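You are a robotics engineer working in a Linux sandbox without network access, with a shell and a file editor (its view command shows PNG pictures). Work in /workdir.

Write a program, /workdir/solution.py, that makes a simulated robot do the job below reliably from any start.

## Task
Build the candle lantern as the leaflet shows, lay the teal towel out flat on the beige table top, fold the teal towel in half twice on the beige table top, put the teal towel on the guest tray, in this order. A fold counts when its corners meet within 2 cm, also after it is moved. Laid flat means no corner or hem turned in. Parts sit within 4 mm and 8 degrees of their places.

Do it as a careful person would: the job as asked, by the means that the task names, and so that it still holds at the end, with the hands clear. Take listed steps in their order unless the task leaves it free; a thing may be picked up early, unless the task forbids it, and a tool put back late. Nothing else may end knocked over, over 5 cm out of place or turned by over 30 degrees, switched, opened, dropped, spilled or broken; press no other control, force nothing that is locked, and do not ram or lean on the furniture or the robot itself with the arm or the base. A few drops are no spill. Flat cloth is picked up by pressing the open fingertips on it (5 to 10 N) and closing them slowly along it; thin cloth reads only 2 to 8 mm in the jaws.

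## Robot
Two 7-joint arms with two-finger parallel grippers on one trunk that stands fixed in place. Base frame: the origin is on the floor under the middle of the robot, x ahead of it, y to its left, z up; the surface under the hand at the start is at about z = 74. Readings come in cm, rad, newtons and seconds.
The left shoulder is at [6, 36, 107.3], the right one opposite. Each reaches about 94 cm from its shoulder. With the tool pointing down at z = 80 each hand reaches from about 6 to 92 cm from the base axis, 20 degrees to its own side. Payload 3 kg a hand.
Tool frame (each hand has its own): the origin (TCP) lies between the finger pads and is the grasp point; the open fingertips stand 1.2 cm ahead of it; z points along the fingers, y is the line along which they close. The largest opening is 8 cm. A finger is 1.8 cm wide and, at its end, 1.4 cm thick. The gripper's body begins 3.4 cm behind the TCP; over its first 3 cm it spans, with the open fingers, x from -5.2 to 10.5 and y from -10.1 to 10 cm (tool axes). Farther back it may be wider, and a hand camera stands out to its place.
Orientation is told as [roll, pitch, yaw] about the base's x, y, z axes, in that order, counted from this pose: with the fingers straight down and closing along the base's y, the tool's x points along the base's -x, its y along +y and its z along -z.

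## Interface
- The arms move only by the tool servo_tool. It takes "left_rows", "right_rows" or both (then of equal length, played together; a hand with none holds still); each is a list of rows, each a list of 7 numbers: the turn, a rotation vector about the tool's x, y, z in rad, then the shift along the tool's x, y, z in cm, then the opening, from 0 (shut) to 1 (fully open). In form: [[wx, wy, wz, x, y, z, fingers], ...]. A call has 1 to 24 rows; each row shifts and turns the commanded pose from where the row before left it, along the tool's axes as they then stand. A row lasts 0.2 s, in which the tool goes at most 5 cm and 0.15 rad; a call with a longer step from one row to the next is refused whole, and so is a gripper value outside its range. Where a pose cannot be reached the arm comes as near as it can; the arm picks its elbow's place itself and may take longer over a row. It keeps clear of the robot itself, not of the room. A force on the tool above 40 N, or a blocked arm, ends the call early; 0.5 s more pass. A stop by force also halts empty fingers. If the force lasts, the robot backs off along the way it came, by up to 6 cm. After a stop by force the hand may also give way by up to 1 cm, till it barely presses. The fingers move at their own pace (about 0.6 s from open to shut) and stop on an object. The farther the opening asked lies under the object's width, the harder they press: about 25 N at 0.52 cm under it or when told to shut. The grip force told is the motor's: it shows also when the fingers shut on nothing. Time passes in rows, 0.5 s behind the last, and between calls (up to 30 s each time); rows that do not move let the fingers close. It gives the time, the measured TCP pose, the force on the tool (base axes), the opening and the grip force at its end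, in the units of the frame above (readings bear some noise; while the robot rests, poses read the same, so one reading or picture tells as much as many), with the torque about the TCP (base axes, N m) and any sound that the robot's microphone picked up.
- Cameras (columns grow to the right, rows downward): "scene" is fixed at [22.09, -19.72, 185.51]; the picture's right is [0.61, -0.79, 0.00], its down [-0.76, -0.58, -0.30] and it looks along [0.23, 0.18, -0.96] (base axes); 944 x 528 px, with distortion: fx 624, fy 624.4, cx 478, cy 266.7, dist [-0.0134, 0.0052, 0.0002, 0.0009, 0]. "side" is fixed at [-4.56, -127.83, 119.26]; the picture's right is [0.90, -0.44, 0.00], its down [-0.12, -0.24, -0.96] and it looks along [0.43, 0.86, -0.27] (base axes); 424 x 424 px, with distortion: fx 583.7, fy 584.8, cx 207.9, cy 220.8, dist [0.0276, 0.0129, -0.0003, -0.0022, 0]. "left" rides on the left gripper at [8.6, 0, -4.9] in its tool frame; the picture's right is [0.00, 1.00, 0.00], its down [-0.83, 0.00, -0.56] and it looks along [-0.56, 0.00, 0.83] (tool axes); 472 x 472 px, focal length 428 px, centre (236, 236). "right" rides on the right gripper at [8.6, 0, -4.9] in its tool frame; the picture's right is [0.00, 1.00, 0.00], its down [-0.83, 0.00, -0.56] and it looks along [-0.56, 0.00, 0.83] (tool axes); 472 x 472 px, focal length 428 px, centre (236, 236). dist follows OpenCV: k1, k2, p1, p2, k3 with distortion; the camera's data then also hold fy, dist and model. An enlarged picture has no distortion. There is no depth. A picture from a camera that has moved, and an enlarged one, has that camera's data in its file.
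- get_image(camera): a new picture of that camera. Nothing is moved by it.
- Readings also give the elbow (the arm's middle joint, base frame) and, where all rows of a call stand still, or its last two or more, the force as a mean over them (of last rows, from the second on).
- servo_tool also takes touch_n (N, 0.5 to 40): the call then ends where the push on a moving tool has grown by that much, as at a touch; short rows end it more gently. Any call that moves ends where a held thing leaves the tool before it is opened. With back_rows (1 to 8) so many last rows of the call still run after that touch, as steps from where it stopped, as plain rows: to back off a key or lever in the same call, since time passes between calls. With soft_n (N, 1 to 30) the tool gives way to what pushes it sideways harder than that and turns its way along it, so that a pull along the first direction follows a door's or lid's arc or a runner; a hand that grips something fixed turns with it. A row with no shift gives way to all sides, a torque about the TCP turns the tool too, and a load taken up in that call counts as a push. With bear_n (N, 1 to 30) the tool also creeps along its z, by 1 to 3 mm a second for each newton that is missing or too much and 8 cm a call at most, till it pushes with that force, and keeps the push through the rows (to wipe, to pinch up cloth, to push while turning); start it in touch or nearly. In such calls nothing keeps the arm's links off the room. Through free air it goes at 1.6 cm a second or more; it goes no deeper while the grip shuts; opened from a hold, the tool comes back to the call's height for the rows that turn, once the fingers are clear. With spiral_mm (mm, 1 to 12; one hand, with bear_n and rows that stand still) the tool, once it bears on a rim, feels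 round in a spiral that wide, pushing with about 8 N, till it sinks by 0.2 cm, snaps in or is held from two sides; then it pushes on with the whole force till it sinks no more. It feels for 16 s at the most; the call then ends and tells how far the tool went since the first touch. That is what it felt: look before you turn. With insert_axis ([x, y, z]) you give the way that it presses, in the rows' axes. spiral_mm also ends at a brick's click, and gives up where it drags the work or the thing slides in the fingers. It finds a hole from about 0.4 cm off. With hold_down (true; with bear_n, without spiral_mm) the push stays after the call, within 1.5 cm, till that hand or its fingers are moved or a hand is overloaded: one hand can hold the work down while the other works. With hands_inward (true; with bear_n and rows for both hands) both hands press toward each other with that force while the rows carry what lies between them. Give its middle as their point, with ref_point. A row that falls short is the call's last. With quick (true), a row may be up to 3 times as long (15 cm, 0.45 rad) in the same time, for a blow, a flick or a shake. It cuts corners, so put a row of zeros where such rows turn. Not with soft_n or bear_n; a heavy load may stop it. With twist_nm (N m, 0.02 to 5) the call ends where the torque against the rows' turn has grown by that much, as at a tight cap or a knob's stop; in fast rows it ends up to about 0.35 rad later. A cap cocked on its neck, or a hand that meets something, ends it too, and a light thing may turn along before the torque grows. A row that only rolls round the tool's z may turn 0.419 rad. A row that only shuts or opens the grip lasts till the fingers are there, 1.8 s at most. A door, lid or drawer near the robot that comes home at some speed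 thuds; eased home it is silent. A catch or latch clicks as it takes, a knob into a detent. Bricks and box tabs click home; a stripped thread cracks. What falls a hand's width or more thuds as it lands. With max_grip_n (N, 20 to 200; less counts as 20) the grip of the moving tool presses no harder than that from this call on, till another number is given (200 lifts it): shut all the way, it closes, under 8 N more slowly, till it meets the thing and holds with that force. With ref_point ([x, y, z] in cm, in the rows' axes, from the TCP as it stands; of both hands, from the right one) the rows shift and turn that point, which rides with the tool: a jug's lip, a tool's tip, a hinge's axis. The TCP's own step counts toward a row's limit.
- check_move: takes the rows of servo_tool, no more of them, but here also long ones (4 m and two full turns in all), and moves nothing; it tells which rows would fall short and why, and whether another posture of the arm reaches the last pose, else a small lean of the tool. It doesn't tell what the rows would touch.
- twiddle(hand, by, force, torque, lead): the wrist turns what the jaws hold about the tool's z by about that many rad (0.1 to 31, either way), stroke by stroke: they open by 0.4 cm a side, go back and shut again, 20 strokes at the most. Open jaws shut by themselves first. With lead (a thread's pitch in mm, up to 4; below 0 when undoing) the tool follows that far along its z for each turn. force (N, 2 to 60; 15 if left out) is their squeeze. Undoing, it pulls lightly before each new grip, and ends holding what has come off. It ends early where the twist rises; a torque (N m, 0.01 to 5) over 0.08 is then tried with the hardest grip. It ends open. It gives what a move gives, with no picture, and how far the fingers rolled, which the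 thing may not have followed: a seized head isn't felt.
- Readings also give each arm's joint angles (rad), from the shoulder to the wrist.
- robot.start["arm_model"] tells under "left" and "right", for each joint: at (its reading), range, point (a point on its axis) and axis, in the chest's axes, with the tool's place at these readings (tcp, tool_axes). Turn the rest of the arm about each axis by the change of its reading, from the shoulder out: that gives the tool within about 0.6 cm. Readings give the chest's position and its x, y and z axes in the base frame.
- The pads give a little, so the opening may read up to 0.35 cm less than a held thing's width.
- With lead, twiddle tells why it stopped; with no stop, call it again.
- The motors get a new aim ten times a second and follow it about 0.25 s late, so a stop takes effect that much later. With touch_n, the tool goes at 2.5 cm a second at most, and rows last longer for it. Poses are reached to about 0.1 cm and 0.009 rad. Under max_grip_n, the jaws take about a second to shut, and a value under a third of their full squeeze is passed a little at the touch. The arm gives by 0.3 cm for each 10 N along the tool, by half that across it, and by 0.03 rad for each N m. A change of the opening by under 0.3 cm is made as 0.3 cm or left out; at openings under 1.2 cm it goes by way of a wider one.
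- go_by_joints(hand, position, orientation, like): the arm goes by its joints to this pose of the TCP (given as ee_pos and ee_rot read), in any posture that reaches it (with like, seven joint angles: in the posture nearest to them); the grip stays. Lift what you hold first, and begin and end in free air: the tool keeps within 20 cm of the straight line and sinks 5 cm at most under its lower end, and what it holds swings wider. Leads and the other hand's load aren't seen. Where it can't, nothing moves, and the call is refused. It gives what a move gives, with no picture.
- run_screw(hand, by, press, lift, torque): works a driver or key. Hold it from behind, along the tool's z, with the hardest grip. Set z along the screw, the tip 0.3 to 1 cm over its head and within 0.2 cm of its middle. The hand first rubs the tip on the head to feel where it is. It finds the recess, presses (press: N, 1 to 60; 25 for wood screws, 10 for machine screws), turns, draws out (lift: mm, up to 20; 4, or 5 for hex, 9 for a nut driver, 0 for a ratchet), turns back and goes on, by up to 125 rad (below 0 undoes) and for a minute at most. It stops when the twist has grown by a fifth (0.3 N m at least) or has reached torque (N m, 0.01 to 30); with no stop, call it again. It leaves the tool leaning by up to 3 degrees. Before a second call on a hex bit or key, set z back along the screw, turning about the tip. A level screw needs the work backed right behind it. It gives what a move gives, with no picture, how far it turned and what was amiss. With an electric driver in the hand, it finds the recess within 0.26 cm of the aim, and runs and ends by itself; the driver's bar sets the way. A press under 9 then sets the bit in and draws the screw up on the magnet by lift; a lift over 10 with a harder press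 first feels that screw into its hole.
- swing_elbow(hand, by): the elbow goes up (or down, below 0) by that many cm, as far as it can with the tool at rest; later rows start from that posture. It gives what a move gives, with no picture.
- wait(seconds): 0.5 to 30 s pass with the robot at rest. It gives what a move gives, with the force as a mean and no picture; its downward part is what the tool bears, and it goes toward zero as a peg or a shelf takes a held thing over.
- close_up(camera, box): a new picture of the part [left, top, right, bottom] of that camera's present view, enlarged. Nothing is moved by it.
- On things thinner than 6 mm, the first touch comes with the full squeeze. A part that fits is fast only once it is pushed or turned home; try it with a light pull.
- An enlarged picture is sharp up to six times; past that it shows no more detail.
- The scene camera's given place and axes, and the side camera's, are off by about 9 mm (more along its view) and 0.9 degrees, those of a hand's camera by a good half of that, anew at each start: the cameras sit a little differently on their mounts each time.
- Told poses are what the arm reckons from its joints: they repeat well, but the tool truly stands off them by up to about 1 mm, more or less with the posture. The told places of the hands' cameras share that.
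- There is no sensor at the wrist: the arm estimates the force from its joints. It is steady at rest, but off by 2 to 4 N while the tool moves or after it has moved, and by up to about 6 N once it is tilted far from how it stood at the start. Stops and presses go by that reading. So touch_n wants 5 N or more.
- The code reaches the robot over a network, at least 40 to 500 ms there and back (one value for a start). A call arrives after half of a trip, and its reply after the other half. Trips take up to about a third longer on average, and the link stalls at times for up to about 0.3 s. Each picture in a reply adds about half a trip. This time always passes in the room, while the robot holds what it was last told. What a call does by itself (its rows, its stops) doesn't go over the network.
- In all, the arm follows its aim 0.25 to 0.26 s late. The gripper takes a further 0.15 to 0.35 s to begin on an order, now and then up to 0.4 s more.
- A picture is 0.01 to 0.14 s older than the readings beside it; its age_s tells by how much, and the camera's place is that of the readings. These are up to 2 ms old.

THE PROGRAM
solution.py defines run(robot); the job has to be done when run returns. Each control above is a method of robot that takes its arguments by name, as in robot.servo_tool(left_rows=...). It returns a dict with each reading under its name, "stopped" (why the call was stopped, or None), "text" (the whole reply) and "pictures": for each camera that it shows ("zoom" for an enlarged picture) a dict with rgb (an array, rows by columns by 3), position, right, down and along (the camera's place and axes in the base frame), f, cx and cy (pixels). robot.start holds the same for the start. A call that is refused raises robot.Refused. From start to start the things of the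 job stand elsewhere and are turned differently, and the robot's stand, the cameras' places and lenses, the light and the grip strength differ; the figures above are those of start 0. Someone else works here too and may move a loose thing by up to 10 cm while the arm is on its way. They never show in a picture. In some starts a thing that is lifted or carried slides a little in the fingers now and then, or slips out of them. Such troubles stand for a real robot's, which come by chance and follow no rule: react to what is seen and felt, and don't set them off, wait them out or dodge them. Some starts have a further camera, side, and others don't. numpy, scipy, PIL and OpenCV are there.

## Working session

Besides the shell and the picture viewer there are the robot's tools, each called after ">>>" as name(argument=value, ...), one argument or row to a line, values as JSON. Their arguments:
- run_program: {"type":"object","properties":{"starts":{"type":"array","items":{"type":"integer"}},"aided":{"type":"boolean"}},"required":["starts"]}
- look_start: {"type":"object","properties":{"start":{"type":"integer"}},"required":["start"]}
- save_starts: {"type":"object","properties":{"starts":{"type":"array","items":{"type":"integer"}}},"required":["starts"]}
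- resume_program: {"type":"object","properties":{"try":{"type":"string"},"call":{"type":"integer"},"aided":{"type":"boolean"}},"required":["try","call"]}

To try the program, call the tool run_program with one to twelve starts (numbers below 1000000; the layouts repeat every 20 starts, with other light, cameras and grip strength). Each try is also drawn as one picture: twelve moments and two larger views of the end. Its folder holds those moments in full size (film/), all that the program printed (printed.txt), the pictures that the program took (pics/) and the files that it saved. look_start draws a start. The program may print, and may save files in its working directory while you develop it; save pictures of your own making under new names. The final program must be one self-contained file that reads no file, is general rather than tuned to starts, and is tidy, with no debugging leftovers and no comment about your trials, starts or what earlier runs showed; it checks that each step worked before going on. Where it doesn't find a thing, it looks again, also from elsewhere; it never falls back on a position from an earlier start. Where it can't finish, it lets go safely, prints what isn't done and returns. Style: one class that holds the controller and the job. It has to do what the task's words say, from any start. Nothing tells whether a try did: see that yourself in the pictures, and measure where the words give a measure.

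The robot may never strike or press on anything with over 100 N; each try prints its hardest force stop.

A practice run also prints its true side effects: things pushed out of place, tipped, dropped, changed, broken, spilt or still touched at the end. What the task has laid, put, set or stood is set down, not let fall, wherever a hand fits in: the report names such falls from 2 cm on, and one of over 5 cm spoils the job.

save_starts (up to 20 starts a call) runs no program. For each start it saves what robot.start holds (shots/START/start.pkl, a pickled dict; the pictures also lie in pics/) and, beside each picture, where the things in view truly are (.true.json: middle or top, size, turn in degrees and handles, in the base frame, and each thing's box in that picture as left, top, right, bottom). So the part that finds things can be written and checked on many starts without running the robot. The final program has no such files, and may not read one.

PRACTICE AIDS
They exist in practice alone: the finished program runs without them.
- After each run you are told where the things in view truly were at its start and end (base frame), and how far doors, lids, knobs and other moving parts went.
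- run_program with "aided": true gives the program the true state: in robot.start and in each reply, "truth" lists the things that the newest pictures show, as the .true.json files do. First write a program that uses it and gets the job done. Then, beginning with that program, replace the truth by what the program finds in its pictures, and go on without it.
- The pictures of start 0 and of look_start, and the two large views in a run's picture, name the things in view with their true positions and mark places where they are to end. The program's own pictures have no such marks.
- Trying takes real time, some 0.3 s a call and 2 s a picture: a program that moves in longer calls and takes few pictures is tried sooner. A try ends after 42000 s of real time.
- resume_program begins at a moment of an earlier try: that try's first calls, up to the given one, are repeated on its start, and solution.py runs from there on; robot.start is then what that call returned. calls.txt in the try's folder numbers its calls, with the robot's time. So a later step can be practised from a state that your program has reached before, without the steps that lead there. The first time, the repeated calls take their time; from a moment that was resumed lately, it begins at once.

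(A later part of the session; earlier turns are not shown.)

```bash
cd /workdir && ls runs/045_start159 | head -5; ls runs/045_start159/film; grep -n "^23[3-7]\b\|^ *23[3-7][ .:]" runs/045_start159/calls.txt | cut -c1-300; grep -E '^(25[89]|26[0-3]) ' runs/045_start154/arm.txt | cut -c1-200;  grep -E '^(43[9]|44[0-5]) ' runs/045_start154/arm.txt | cut -c1-200
```

```text
arm.txt
calls.txt
film
film.png
log.txt
00_0s.png
01_39s.png
02_84s.png
03_119s.png
04_175s.png
05_252s.png
06_402s.png
07_557s.png
08_690s.png
09_818s.png
10_1016s.png
11_1132s.png
233:233 458.4 s servo_tool
234:234 462.7 s servo_tool
235:235 464.4 s servo_tool
236:236 466.5 s servo_tool
237:237 467.7 s servo_tool
258 547.7 ['spread_by_edge'] [45.31, 18.4, 89.03] [13.31, 32.59, 138.92] [-1.2, -0.7, 0.5] 4.96 [47.48, -19.48, 88.99] [15.31, -34.28, 138.61] [0.7, -0.2, 0.1] 5.0 [0.063, -0.005, 0.358, 2.625, 0.007,
259 549.6 ['pinch'] [44.34, 18.34, 78.28] [23.22, 31.39, 134.68] [-0.3, -0.7, -0.1] 4.37 [46.48, -19.95, 78.31] [25.51, -37.61, 133.4] [-0.4, -0.6, -0.1] 4.4 [0.204, 0.323, 0.127, 2.634, -0.579, 0.134
260 552.1 ['pinch'] [44.37, 18.45, 75.5] [25.41, 29.79, 132.8] [-0.8, 1.4, 2.6] 4.37 [46.58, -19.9, 75.5] [27.9, -37.0, 131.51] [0.0, -0.8, 0.6] 4.4 [0.302, 0.419, 0.014, 2.597, -0.66, 0.061, -0.543]
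261 554.5 ['pinch'] [45.12, 18.37, 75.54] [25.71, 30.21, 132.7] [-1.9, 0.2, 4.3] 2.15 [47.1, -19.84, 75.45] [28.11, -37.1, 131.31] [-1.7, -0.7, 4.8] 2.11 [0.269, 0.426, 0.045, 2.578, -0.642, 0.077, -0
262 556.4 ['pinch'] [46.06, 18.45, 75.56] [26.01, 30.3, 132.5] [-2.5, 0.7, 8.0] 0.37 [48.3, -19.67, 75.61] [28.4, -37.21, 131.01] [-2.9, -0.4, 7.9] 0.78 [0.26, 0.435, 0.047, 2.555, -0.641, 0.087, -0.5
263 557.9 ['pinch'] [46.13, 18.51, 77.25] [24.69, 31.3, 133.61] [0.6, 1.5, 0.8] 0.37 [48.33, -19.8, 77.23] [27.1, -37.6, 132.19] [0.5, -0.5, -0.8] 0.44 [0.201, 0.379, 0.112, 2.576, -0.6, 0.133, -0.616
439 1022.5 ['spread_by_edge'] [46.78, 18.99, 89.03] [14.29, 32.81, 138.71] [0.0, 0.0, 0.3] 5.0 [47.71, -18.82, 88.99] [15.5, -33.91, 138.51] [-0.3, -1.0, 0.6] 5.0 [0.031, 0.023, 0.361, 2.592, -0.003, 
440 1024.5 ['pinch'] [45.85, 19.3, 78.25] [23.7, 31.81, 134.39] [-0.1, 0.5, 1.5] 4.4 [46.56, -19.17, 78.29] [25.51, -36.28, 133.5] [-0.7, -1.2, 0.7] 4.4 [0.169, 0.337, 0.136, 2.606, -0.553, 0.145, -0.
441 1027.1 ['pinch'] [45.8, 19.25, 75.62] [25.9, 30.7, 132.61] [0.3, -0.2, 1.5] 4.4 [46.64, -19.13, 75.5] [27.79, -35.6, 131.6] [0.2, -0.6, 0.0] 4.4 [0.237, 0.428, 0.052, 2.576, -0.613, 0.072, -0.658]
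442 1028.9 ['pinch'] [45.95, 19.24, 75.53] [25.93, 30.6, 132.61] [0.9, -0.8, 5.0] 3.18 [46.83, -18.99, 75.46] [27.88, -35.71, 131.49] [-0.7, -1.7, 2.8] 3.18 [0.243, 0.429, 0.052, 2.569, -0.613, 0.086,
443 1030.3 ['pinch'] [46.5, 19.19, 75.61] [26.08, 30.78, 132.5] [0.5, -0.8, 2.5] 2.11 [47.26, -19.04, 75.47] [28.01, -35.69, 131.5] [-0.3, -1.8, 3.0] 2.22 [0.232, 0.435, 0.059, 2.555, -0.609, 0.091, -
444 1032.7 ['pinch'] [47.62, 19.24, 75.56] [26.6, 31.01, 132.2] [-1.9, 0.0, 9.3] 0.44 [48.42, -19.02, 75.46] [28.4, -35.8, 131.08] [-3.6, -2.0, 12.2] 0.52 [0.206, 0.45, 0.08, 2.524, -0.592, 0.112, -0.
445 1034.1 ['pinch'] [47.67, 19.43, 77.22] [25.28, 31.9, 133.3] [1.2, -0.5, 0.1] 0.37 [48.45, -19.11, 77.12] [27.09, -36.3, 132.29] [-0.3, -0.3, 0.0] 0.52 [0.152, 0.396, 0.136, 2.545, -0.557, 0.154, -
```

```bash
cd /workdir && wc -l src/main.py && sed -n 1,420p src/main.py
```

```text
1365 src/main.py
"""Builds the candle lantern, lays the teal towel flat, folds it twice and puts it on the guest tray.

Lengths are in cm and angles in rad, in the robot's base frame. Things are found with the two hand
cameras. A step that goes wrong raises RuntimeError; the job then looks again and repeats the step.
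"""
import itertools
import math
from types import SimpleNamespace as Record

import cv2
import numpy as np
from scipy import ndimage
from scipy.optimize import least_squares
from scipy.spatial.transform import Rotation

HANDS = ("left", "right")
SIDE = {"left": 1, "right": -1}
OTHER = {"left": "right", "right": "left"}
OPEN = 8.0
TABLE = 74.0
CELL = 0.2                                      # grid of the maps of the table
GRID_X, GRID_Y = np.arange(14, 104, CELL), np.arange(-76, 76, CELL)

# In the leaflet's order. Heights count from the part's foot, but seat and lip (the highest thing
# that the foot must pass on its way in) count from the table. clarity is the least score of its rim;
# hue is how much bluer than the wood a part looks that may fall over.
PARTS = {
    "cup": Record(radii=(2.9, 2.65), height=2.2, grip=2.3, seat=0.6, lip=1.6, clarity=0.5, hue=None),
    "candle": Record(radii=(1.85,), height=5.2, grip=4.2, seat=1.0, lip=2.8, clarity=0.52, hue=0.25),
    "chimney": Record(radii=(2.6, 2.37), height=8.4, grip=6.6, seat=0.95, lip=6.5, clarity=0.45, hue=-0.45),
}
POCKET = Record(radii=(2.975,), height=1.55)
TRAY = Record(length=35.0, width=22.0, height=2.2, floor=0.6, pocket=13.5, bay=-3.5, bay_size=(26.5, 20.6))
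LEAFLET = Record(width=42.0, height=26.5, depth=19.3, lean=0.49)
TOWEL = Record(length=44.6, width=29.5, thick=0.55)
TUNE = Record(psi=-0.03, near=0.4, far=0.3, end=5.1, extra=0.2, drift=0.4, slant=0.0, skim=2.05, lift=3.0, pull=1.5, m=3.3, inset=2.6, drop=3.9, press=0)


def vec(*values):
    return np.array(values, float)


def unit(v):
    return v / (np.linalg.norm(v) + 1e-9)


def across(v):
    return vec(-v[1], v[0])


def heading(v):
    return math.atan2(v[1], v[0])


def wrap(angle):
    return (angle + math.pi) % (2 * math.pi) - math.pi


def above(xy, height):
    return vec(xy[0], xy[1], TABLE + height)


def attitude(yaw=0.0, pitch=0.0, roll=0.0):
    """The tool's axes, as columns, for an orientation as the robot tells it."""
    return Rotation.from_euler("xyz", [roll, pitch, yaw]).as_matrix() @ np.diag([-1.0, 1.0, -1.0])


def tilted(axes, way, angle):
    """The axes turned so that the wrist leans by that angle toward a level direction."""
    return Rotation.from_rotvec(angle * vec(*across(way), 0)).as_matrix() @ axes


def on_tips(point, axes, opening=None):
    """The pose that has the middle of the fingertips at a point."""
    return point - 1.2 * axes[:, 2], axes, opening


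def yaw_of(axes):
    return wrap(heading(axes[:, 1]) - math.pi / 2)


def lattice(*ranges):
    return np.stack(np.meshgrid(*ranges, indexing="ij"), -1).reshape(-1, len(ranges))


def largest(mask):
    labels, count = ndimage.label(mask)
    return labels == 1 + np.argmax(np.bincount(labels.ravel())[1:]) if count else mask


def cells(mask):
    return np.argwhere(mask) * CELL + (GRID_X[0], GRID_Y[0])


def is_teal(red, blue):
    return (red + blue / 2 < -0.15) & (red < -0.2)


def rectangle(points):
    """The smallest rectangle round the points: its middle, length, width and long axis."""
    middle, (length, width), angle = cv2.minAreaRect(points.astype(np.float32))
    axis = vec(math.cos(math.radians(angle)), math.sin(math.radians(angle)))
    if length < width:
        length, width, axis = width, length, across(axis)
    return Record(middle=vec(*middle), length=length + CELL, width=width + CELL, axis=axis)


# Points on the open fingers, and on the gripper's body, camera and wrist, in tool axes.
FINGERS = lattice([-0.9, 0.9], [-5.4, 5.4], [1.2, -1])
HULL = np.vstack([
    lattice(np.linspace(-5.2, 4, 5), np.linspace(-10.2, 10.2, 9), [-3.4, -7, -11]),
    lattice(np.linspace(6, 11, 3), [-3.5, 0, 3.5], [-3.4, -7, -11]),
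    lattice([-7, 0, 7], [-7, 0, 7], [-16, -22, -28]),
])


class Job:
    def __init__(self, robot):
        self.robot = robot
        self.state = {}
        self.pose = {}
        self.opening = dict.fromkeys(HANDS, OPEN)
        self.mount = {hand: np.zeros(6) for hand in HANDS}    # how far each camera sits off its told place
        self.wood = {}                                        # the table's colour in each camera
        self.places = {}                                      # where the foot of each lantern part is
        self.last_seen = {}
        self.mirages = []                                     # places where a part seemed to be but was not
        self.held = dict.fromkeys(HANDS)
        self.clutter = None                                   # points of the table that are taken otherwise
        self.tray = self.pocket = self.leaflet = None
        self.near = self.wall = None                          # the table's near and left edges
        self.note(robot.start)

    # ------------------------------------------------------------------ moving

    def note(self, reply):
        self.state.update(reply)
        for hand in HANDS:
            roll, pitch, yaw = self.state[hand + "_ee_rot"]
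            self.pose[hand] = (vec(*self.state[hand + "_ee_pos"]), attitude(yaw, pitch, roll))

    def at(self, hand):
        return self.pose[hand][0]

    def gap(self, hand):
        return self.state[hand + "_finger_gap"]

    def play(self, steps, **options):
        """Plays each hand's list of (position, axes, opening), a row each; returns why it stopped."""
        count = len(next(iter(steps.values())))
        before = dict(self.pose)
        for first in range(0, count, 24):
            rows = {}
            for hand, poses in steps.items():
                rows[hand + "_rows"] = []
                for position, axes, opening in poses[first:first + 24]:
                    old_position, old_axes = before[hand]
                    turn = Rotation.from_matrix(old_axes.T @ axes).as_rotvec()
                    shift = old_axes.T @ (position - old_position)
                    rows[hand + "_rows"].append([*turn.tolist(), *shift.tolist(), float(opening / OPEN)])
                    before[hand], self.opening[hand] = (position, axes), opening
            reply = self.robot.servo_tool(**rows, **options)
            self.note(reply)
            if reply["stopped"]:
                return reply["stopped"]
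        return None

    def move(self, paths, speed=4.6, **options):
        """Takes each hand through its waypoints (position, axes, opening); what is left out stays.

        speed is in cm a row. With touch_n it returns whether the hand touched something.
        """
        if "left" in paths and self.wall and self.state["left_elbow"][1] > max(39, self.wall - 15):
            self.raise_elbow()
        keys = [{hand: (*self.pose[hand], self.opening[hand]) for hand in paths}]
        for index in range(max(map(len, paths.values()))):
            key = {}
            for hand, path in paths.items():
                given = path[index] if index < len(path) else ()
                key[hand] = tuple(old if new is None else new
                                  for old, new in itertools.zip_longest(keys[-1][hand], given))
            keys.append(key)
        spans = [max(max(np.linalg.norm(b[hand][0] - a[hand][0]) / speed,
                         Rotation.from_matrix(a[hand][1].T @ b[hand][1]).magnitude() / 0.14, 1e-3)
                     for hand in paths) for a, b in zip(keys, keys[1:])]
        marks = np.r_[0, np.cumsum(spans)]
        weights = np.ones(math.ceil(marks[-1] + 1))
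        weights[[0, -1]] = 0.5
        steps = {hand: [] for hand in paths}
        for mark in np.cumsum(weights) / weights.sum() * marks[-1]:
            index = int(np.clip(np.searchsorted(marks, mark) - 1, 0, len(spans) - 1))
            share = (mark - marks[index]) / spans[index]
            for hand in paths:
                (start, axes, _), (end, end_axes, opening) = keys[index][hand], keys[index + 1][hand]
                turn = Rotation.from_rotvec(Rotation.from_matrix(axes.T @ end_axes).as_rotvec() * share)
                steps[hand].append((start + (end - start) * share, axes @ turn.as_matrix(), opening))
        stopped = self.play(steps, **options)
        if stopped and "as was asked" not in stopped:
            raise RuntimeError(stopped)
        return bool(stopped)

    def raise_elbow(self):
        """Brings the left elbow back over its shoulder, away from the wall."""
        try:
            self.note(self.robot.swing_elbow(hand="left", by=15))
        except self.robot.Refused:
            pass

    def rise(self, hands, by, speed=3.0):
        self.move({hand: [(self.at(hand) + (0, 0, by),)] for hand in hands}, speed)

    def travel(self, goals, height=20.0):
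        """Takes each hand to its (position, axes, opening), going up before it goes across."""
        self.move({hand: [(above(self.at(hand), max(self.at(hand)[2] - TABLE, min(height, goal[0][2] - TABLE))),), goal]
                   for hand, goal in goals.items()})

    def fingers(self, hands, openings, **options):
        return self.play({hand: [(*self.pose[hand], opening) for opening in openings] for hand in hands}, **options)

    def park(self, hand):
        """Lifts a hand out of the way and gives its arm a plain posture, the elbow over the shoulder."""
        home = vec(58, min(self.wall - 15, 42) if hand == "left" else -38, TABLE + 44)
        if hand == "left" and self.at(hand)[0] < 46:
            self.travel({hand: (vec(54, self.at(hand)[1] + 4, max(self.at(hand)[2], TABLE + 18)),)}, 13)
        if np.linalg.norm(self.at(hand) - home) > 2:
            self.travel({hand: (home, attitude(), OPEN)})
        if abs(self.state[hand + "_joint angles"][2]) > 0.3:
            swing = -SIDE[hand] * heading(home[:2] - (6, 36 * SIDE[hand]))
            try:
                self.note(self.robot.go_by_joints(hand=hand, position=home.tolist(), orientation=[0, 0, 0],
                                                  like=[swing, -0.1, 0, 2.1, 0, 1.1, swing]))
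            except self.robot.Refused:
                pass

    @staticmethod
    def strain(hand, position, axes):
        """How far a pose lies outside what the arm reaches with ease; 0 inside."""
        shoulder, forward = vec(6, 36 * SIDE[hand], 107.3), axes[:, 2]
        arm = position - 20.7 * forward - shoulder
        reach = np.linalg.norm(arm - 8.8 * unit(arm - (arm @ forward) * forward))
        roll = wrap(SIDE[hand] * (yaw_of(axes) - heading(arm)) + 0.8)
        return max(0, 23 - reach, reach - 70.5, -SIDE[hand] * position[1] - 23) + 10 * max(0, abs(roll) - 2.6)

    def room(self, position, axes, ignore=None):
        """The least distance between the open gripper at a pose and the things round it."""
        points = position + np.vstack([FINGERS, HULL]) @ axes.T
        xy, height = points[:, :2], points[:, 2] - TABLE
        gaps = [height[len(FINGERS):] + 0.5, self.wall - points[:, 1],
                np.maximum(np.linalg.norm(xy - self.pocket[:2], axis=1) - 4, height - 10)]
        for name, foot in self.places.items():
            if name != ignore:
                gaps.append(np.maximum(np.linalg.norm(xy - foot[:2], axis=1) - PARTS[name].radii[0] - 0.7,
                                       points[:, 2] - foot[2] - PARTS[name].height + 0.7))
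        along, side = np.abs((xy - self.tray.middle) @ np.c_[self.tray.axis, across(self.tray.axis)]).T
        gaps.append(np.max([along - TRAY.length / 2, side - TRAY.width / 2, height - TRAY.height + 0.7], 0))
        depth, side = ((xy - self.leaflet.foot) @ np.c_[self.leaflet.back, across(self.leaflet.back)]).T
        gaps.append(np.max([np.abs(side) - LEAFLET.width / 2, depth - LEAFLET.depth, height - LEAFLET.height,
                            height * math.sin(LEAFLET.lean) - depth * math.cos(LEAFLET.lean)], 0))
        return min(map(np.min, gaps))

    def stance(self, hand, position, yaws, pitches=(0, 0.15, -0.15, 0.3, 0.45), ignore=None):
        """The best axes for working at a position; yaws maps each allowed yaw to what it costs."""
        choices = []
        for (yaw, cost), pitch in itertools.product(yaws.items(), pitches):
            axes = attitude(yaw, pitch)
            room = self.room(position, axes, ignore)
            fault = self.strain(hand, position, axes) + 10 * max(0, 0.8 - room)
            cost += 2 * (abs(pitch) + fault + max(0, 2 - room))
            choices.append(Record(cost=cost, fault=fault, axes=axes, yaw=yaw, pitch=pitch))
        return min(choices, key=lambda choice: choice.cost)

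    @staticmethod
    def viewpoint(target, height, pitch, yaw=0.0):
        """The open hand's pose from which its camera, so high over a point, has that point in the middle."""
        axes = attitude(yaw, pitch)
        sight = axes @ (-0.561, 0, 0.828)
        return target + sight * height / sight[2] - axes @ (8.6, 0, -4.9), axes, OPEN

    def overlook(self, hand, spot, height, pitch):
        """A viewpoint over a spot on the table; a lower and more slanting one where the arm needs it."""
        poses = [self.viewpoint(above(spot, 0), height - 20 * less, pitch - less) for less in np.arange(0, 0.55, 0.1)]
        for position, _, _ in poses:
            position[1] = SIDE[hand] * max(SIDE[hand] * position[1], -14)
        return min(poses, key=lambda pose: self.strain(hand, pose[0] + (2, 0, 1), pose[1]))

    # ------------------------------------------------------------------ seeing

    def look(self, hand):
        """A picture with its colour gradients, its colours relative to the wood, and where no finger is."""
        picture = self.robot.get_image(camera=hand)["pictures"][hand]
        rgb = picture["rgb"].astype(np.float32)
        red, green, blue = cv2.split(np.log(cv2.GaussianBlur(rgb, (0, 0), 0.9) + 8))
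        tint = np.dstack([red - green, blue - green, green])
        if hand not in self.wood:
            self.wood[hand] = np.median(tint[(tint[..., 0] > 0.05) & (tint[..., 1] < -0.2)
                                             & (green >= np.median(green))], 0)
        smooth = np.log(cv2.GaussianBlur(rgb, (0, 0), 1.2) + 20)
        free = np.ones(green.shape, np.float32)
        slot = int(max(0, 18 * self.gap(hand) - 25))
        free[355:, :236 - slot] = free[355:, 236 + slot:] = 0
        return Record(hand=hand, picture=picture, tint=tint - self.wood[hand], free=free,
                      slopes=[cv2.Sobel(smooth, -1, dx, 1 - dx, scale=0.125) for dx in (1, 0)])

    def in_camera(self, view, points, mount=None):
        """Points of the base frame in the camera's own axes."""
        mount = self.mount[view.hand] if mount is None else mount
        axes = np.array([view.picture[name] for name in ("right", "down", "along")], float)
        origin = view.picture["position"] + mount[:3] @ axes
        return (points - origin) @ (Rotation.from_rotvec(mount[3:]).as_matrix() @ axes).T

    def pixels(self, view, points):
        local = self.in_camera(view, points)
        centre = view.picture["cx"], view.picture["cy"]
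        return (view.picture["f"] * local[..., :2] / np.maximum(local[..., 2:], 1) + centre).astype(np.float32)

    def chart(self, view, height):
        """A view as a map of the level plane at that height: three layers of colour, and where it saw."""
        pixels = self.pixels(view, lattice(GRID_X, GRID_Y, [TABLE + height])).reshape(len(GRID_X), -1, 2)
        seen = cv2.remap(view.free, pixels, None, cv2.INTER_LINEAR) > 0.99
        return *cv2.split(cv2.remap(view.tint, pixels, None, cv2.INTER_LINEAR)), seen

    def edge_scores(self, view, centres, points, tangents):
        """How clearly the view shows an outline, given by points and their tangents, at each centre; 0 to 1."""
        scores = []
        for batch in np.array_split(centres, 1 + len(centres) // 5000):
            pixels = self.pixels(view, batch[:, None] + points)
            way = self.pixels(view, batch[:, None] + points + 0.02 * tangents) - pixels
            way /= np.linalg.norm(way, axis=-1, keepdims=True) + 1e-9
            slope_u, slope_v = (cv2.remap(slope, pixels, None, cv2.INTER_LINEAR) for slope in view.slopes)
            edge = np.maximum(0, np.linalg.norm(slope_u * way[..., 1:] - slope_v * way[..., :1], axis=-1)
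                              - np.linalg.norm(slope_u * way[..., :1] + slope_v * way[..., 1:], axis=-1))
            scores.append((edge / (edge + 0.025)).mean(1))
        return np.concatenate(scores)

    def ring_scores(self, view, radii, centres, angles):
        """The edge scores of level circles of these radii round each centre."""
        ring = np.vstack([radius * np.c_[np.cos(angles), np.sin(angles), 0 * angles] for radius in radii])
        return self.edge_scores(view, centres, ring, np.cross((0, 0, 1), ring))

    def fallen_scores(self, view, part, centres, angle):
        """The edge scores of a part that lies on its side at each centre, its axis at that angle."""
        axis, arc = vec(math.cos(angle), math.sin(angle), 0), np.linspace(0.3, math.pi - 0.3, 10)
        side = part.radii[0] * unit(np.cross(axis, centres.mean(0) - view.picture["position"]))
        rim = np.outer(np.cos(arc), side) + np.outer(np.sin(arc), np.cross(axis, side))
        flank = np.outer(np.linspace(-0.45, 0.45, 10) * part.height, axis)
        points = np.vstack([rim + part.height / 2 * axis, rim - part.height / 2 * axis, flank + side, flank - side])
        return self.edge_scores(view, centres, points, np.vstack([np.cross(axis, rim)] * 2 + [axis] * 20))

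    def fit_ring(self, view, radii, guess, span, depth=0.0, angles=np.linspace(0, 2 * math.pi, 48, endpoint=False)):
        """The centre of the best ring within span of a guess (and depth along the sight), and its score."""
        step = 0.1
        for _ in range(3):
            ways = np.array([(1, 0, 0), (0, 1, 0), 3 * unit(guess - view.picture["position"])])
            counts = [round(size / step) for size in (span, span, depth / 3)]
            centres = guess + step * lattice(*(np.arange(-count, count + 1) for count in counts)) @ ways
            scores = self.ring_scores(view, radii, centres, angles)
            guess, span, depth, step = centres[scores.argmax()], step, min(depth, 3 * step), step / 3
        return guess, scores.max()

    def calibrate(self, hand, radii, centre, views):
        """Finds how the camera sits on its mount from views of one ring at a known height."""
        sightings = []
        for view in views:
            seen, score = self.fit_ring(view, radii, centre, 2.2, 3.0)
            if score > 0.4:
                sightings.append((view, self.in_camera(view, seen)))

        def misfit(unknowns):
            parts = [unknowns[:3] / (0.4, 0.4, 0.8), unknowns[3:6] / 0.006]
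            for view, seen in sightings:
                local = self.in_camera(view, vec(*unknowns[6:], centre[2]), unknowns[:6])
                parts.append((local[:2] - seen[:2] * local[2] / seen[2]) / (0.01 + 0.001 * seen[2]))
                parts.append([(local[2] - seen[2]) / (0.05 + 0.0006 * seen[2] ** 2)])
            return np.concatenate(parts)

        if len(sightings) < 3:
            return False
        fit = least_squares(misfit, np.r_[np.zeros(6), centre[:2]], x_scale=[1, 1, 1, 0.02, 0.02, 0.02, 1, 1])
        if np.abs(fit.fun).max() > 5:
            return False
        self.mount[hand] = fit.x[:6]
        return True

    def views_from(self, hand, poses):
        for pose in poses:
            self.travel({hand: pose})
            yield self.look(hand)

    def look_down(self, hand, target, height):
        """A close view of a point, from straight above if the arm can manage that."""
        poses = [self.viewpoint(target, height, pitch, -SIDE[hand] * yaw) for pitch in (0.58, 0.3) for yaw in (0, 0.8, 1.6)]
        self.travel({hand: min(poses, key=lambda pose: self.strain(hand, *pose[:2]) + max(0, 3 - self.room(*pose[:2])))})
        return self.look(hand)

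    def find_tray(self):
        """Finds the dark tray and the pocket at its far end; returns the view that showed them."""
        spots = [(55, -40), (50, -50), (62, -30), (48, -25), (66, -48)]
        if self.tray:
            spots.insert(0, self.tray.middle)
        for view in self.views_from("right", [self.overlook("right", spot, 55, 0.3) for spot in spots]):
            red, blue, light, seen = self.chart(view, TRAY.height)
            dark = ndimage.binary_closing(seen & (red + blue > 0.13) & (red > 0) & (light < -0.35), iterations=2)
            dark = largest(ndimage.binary_opening(ndimage.binary_fill_holes(dark), iterations=3))
            if not dark.any():
                continue
            tray = rectangle(cells(dark))
            if abs(tray.length - TRAY.length) < 2.5 and abs(tray.width - TRAY.width) < 2.5:
                tray.axis *= np.sign(tray.axis[0])
                self.tray = tray
                self.pocket = above(tray.middle + TRAY.pocket * tray.axis, POCKET.height)
                return view
        raise RuntimeError("the tray was not found")

    def find_edges(self, views):
        """Finds the table's near and left edges, where the wood gives way to grey."""
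        greys = []
        for view in views:
            red, blue, _, seen = self.chart(view, 0)
            greys.append(np.ma.masked_array(blue - red, ~seen))
        grey = np.ma.mean(np.ma.stack(greys), 0)
```

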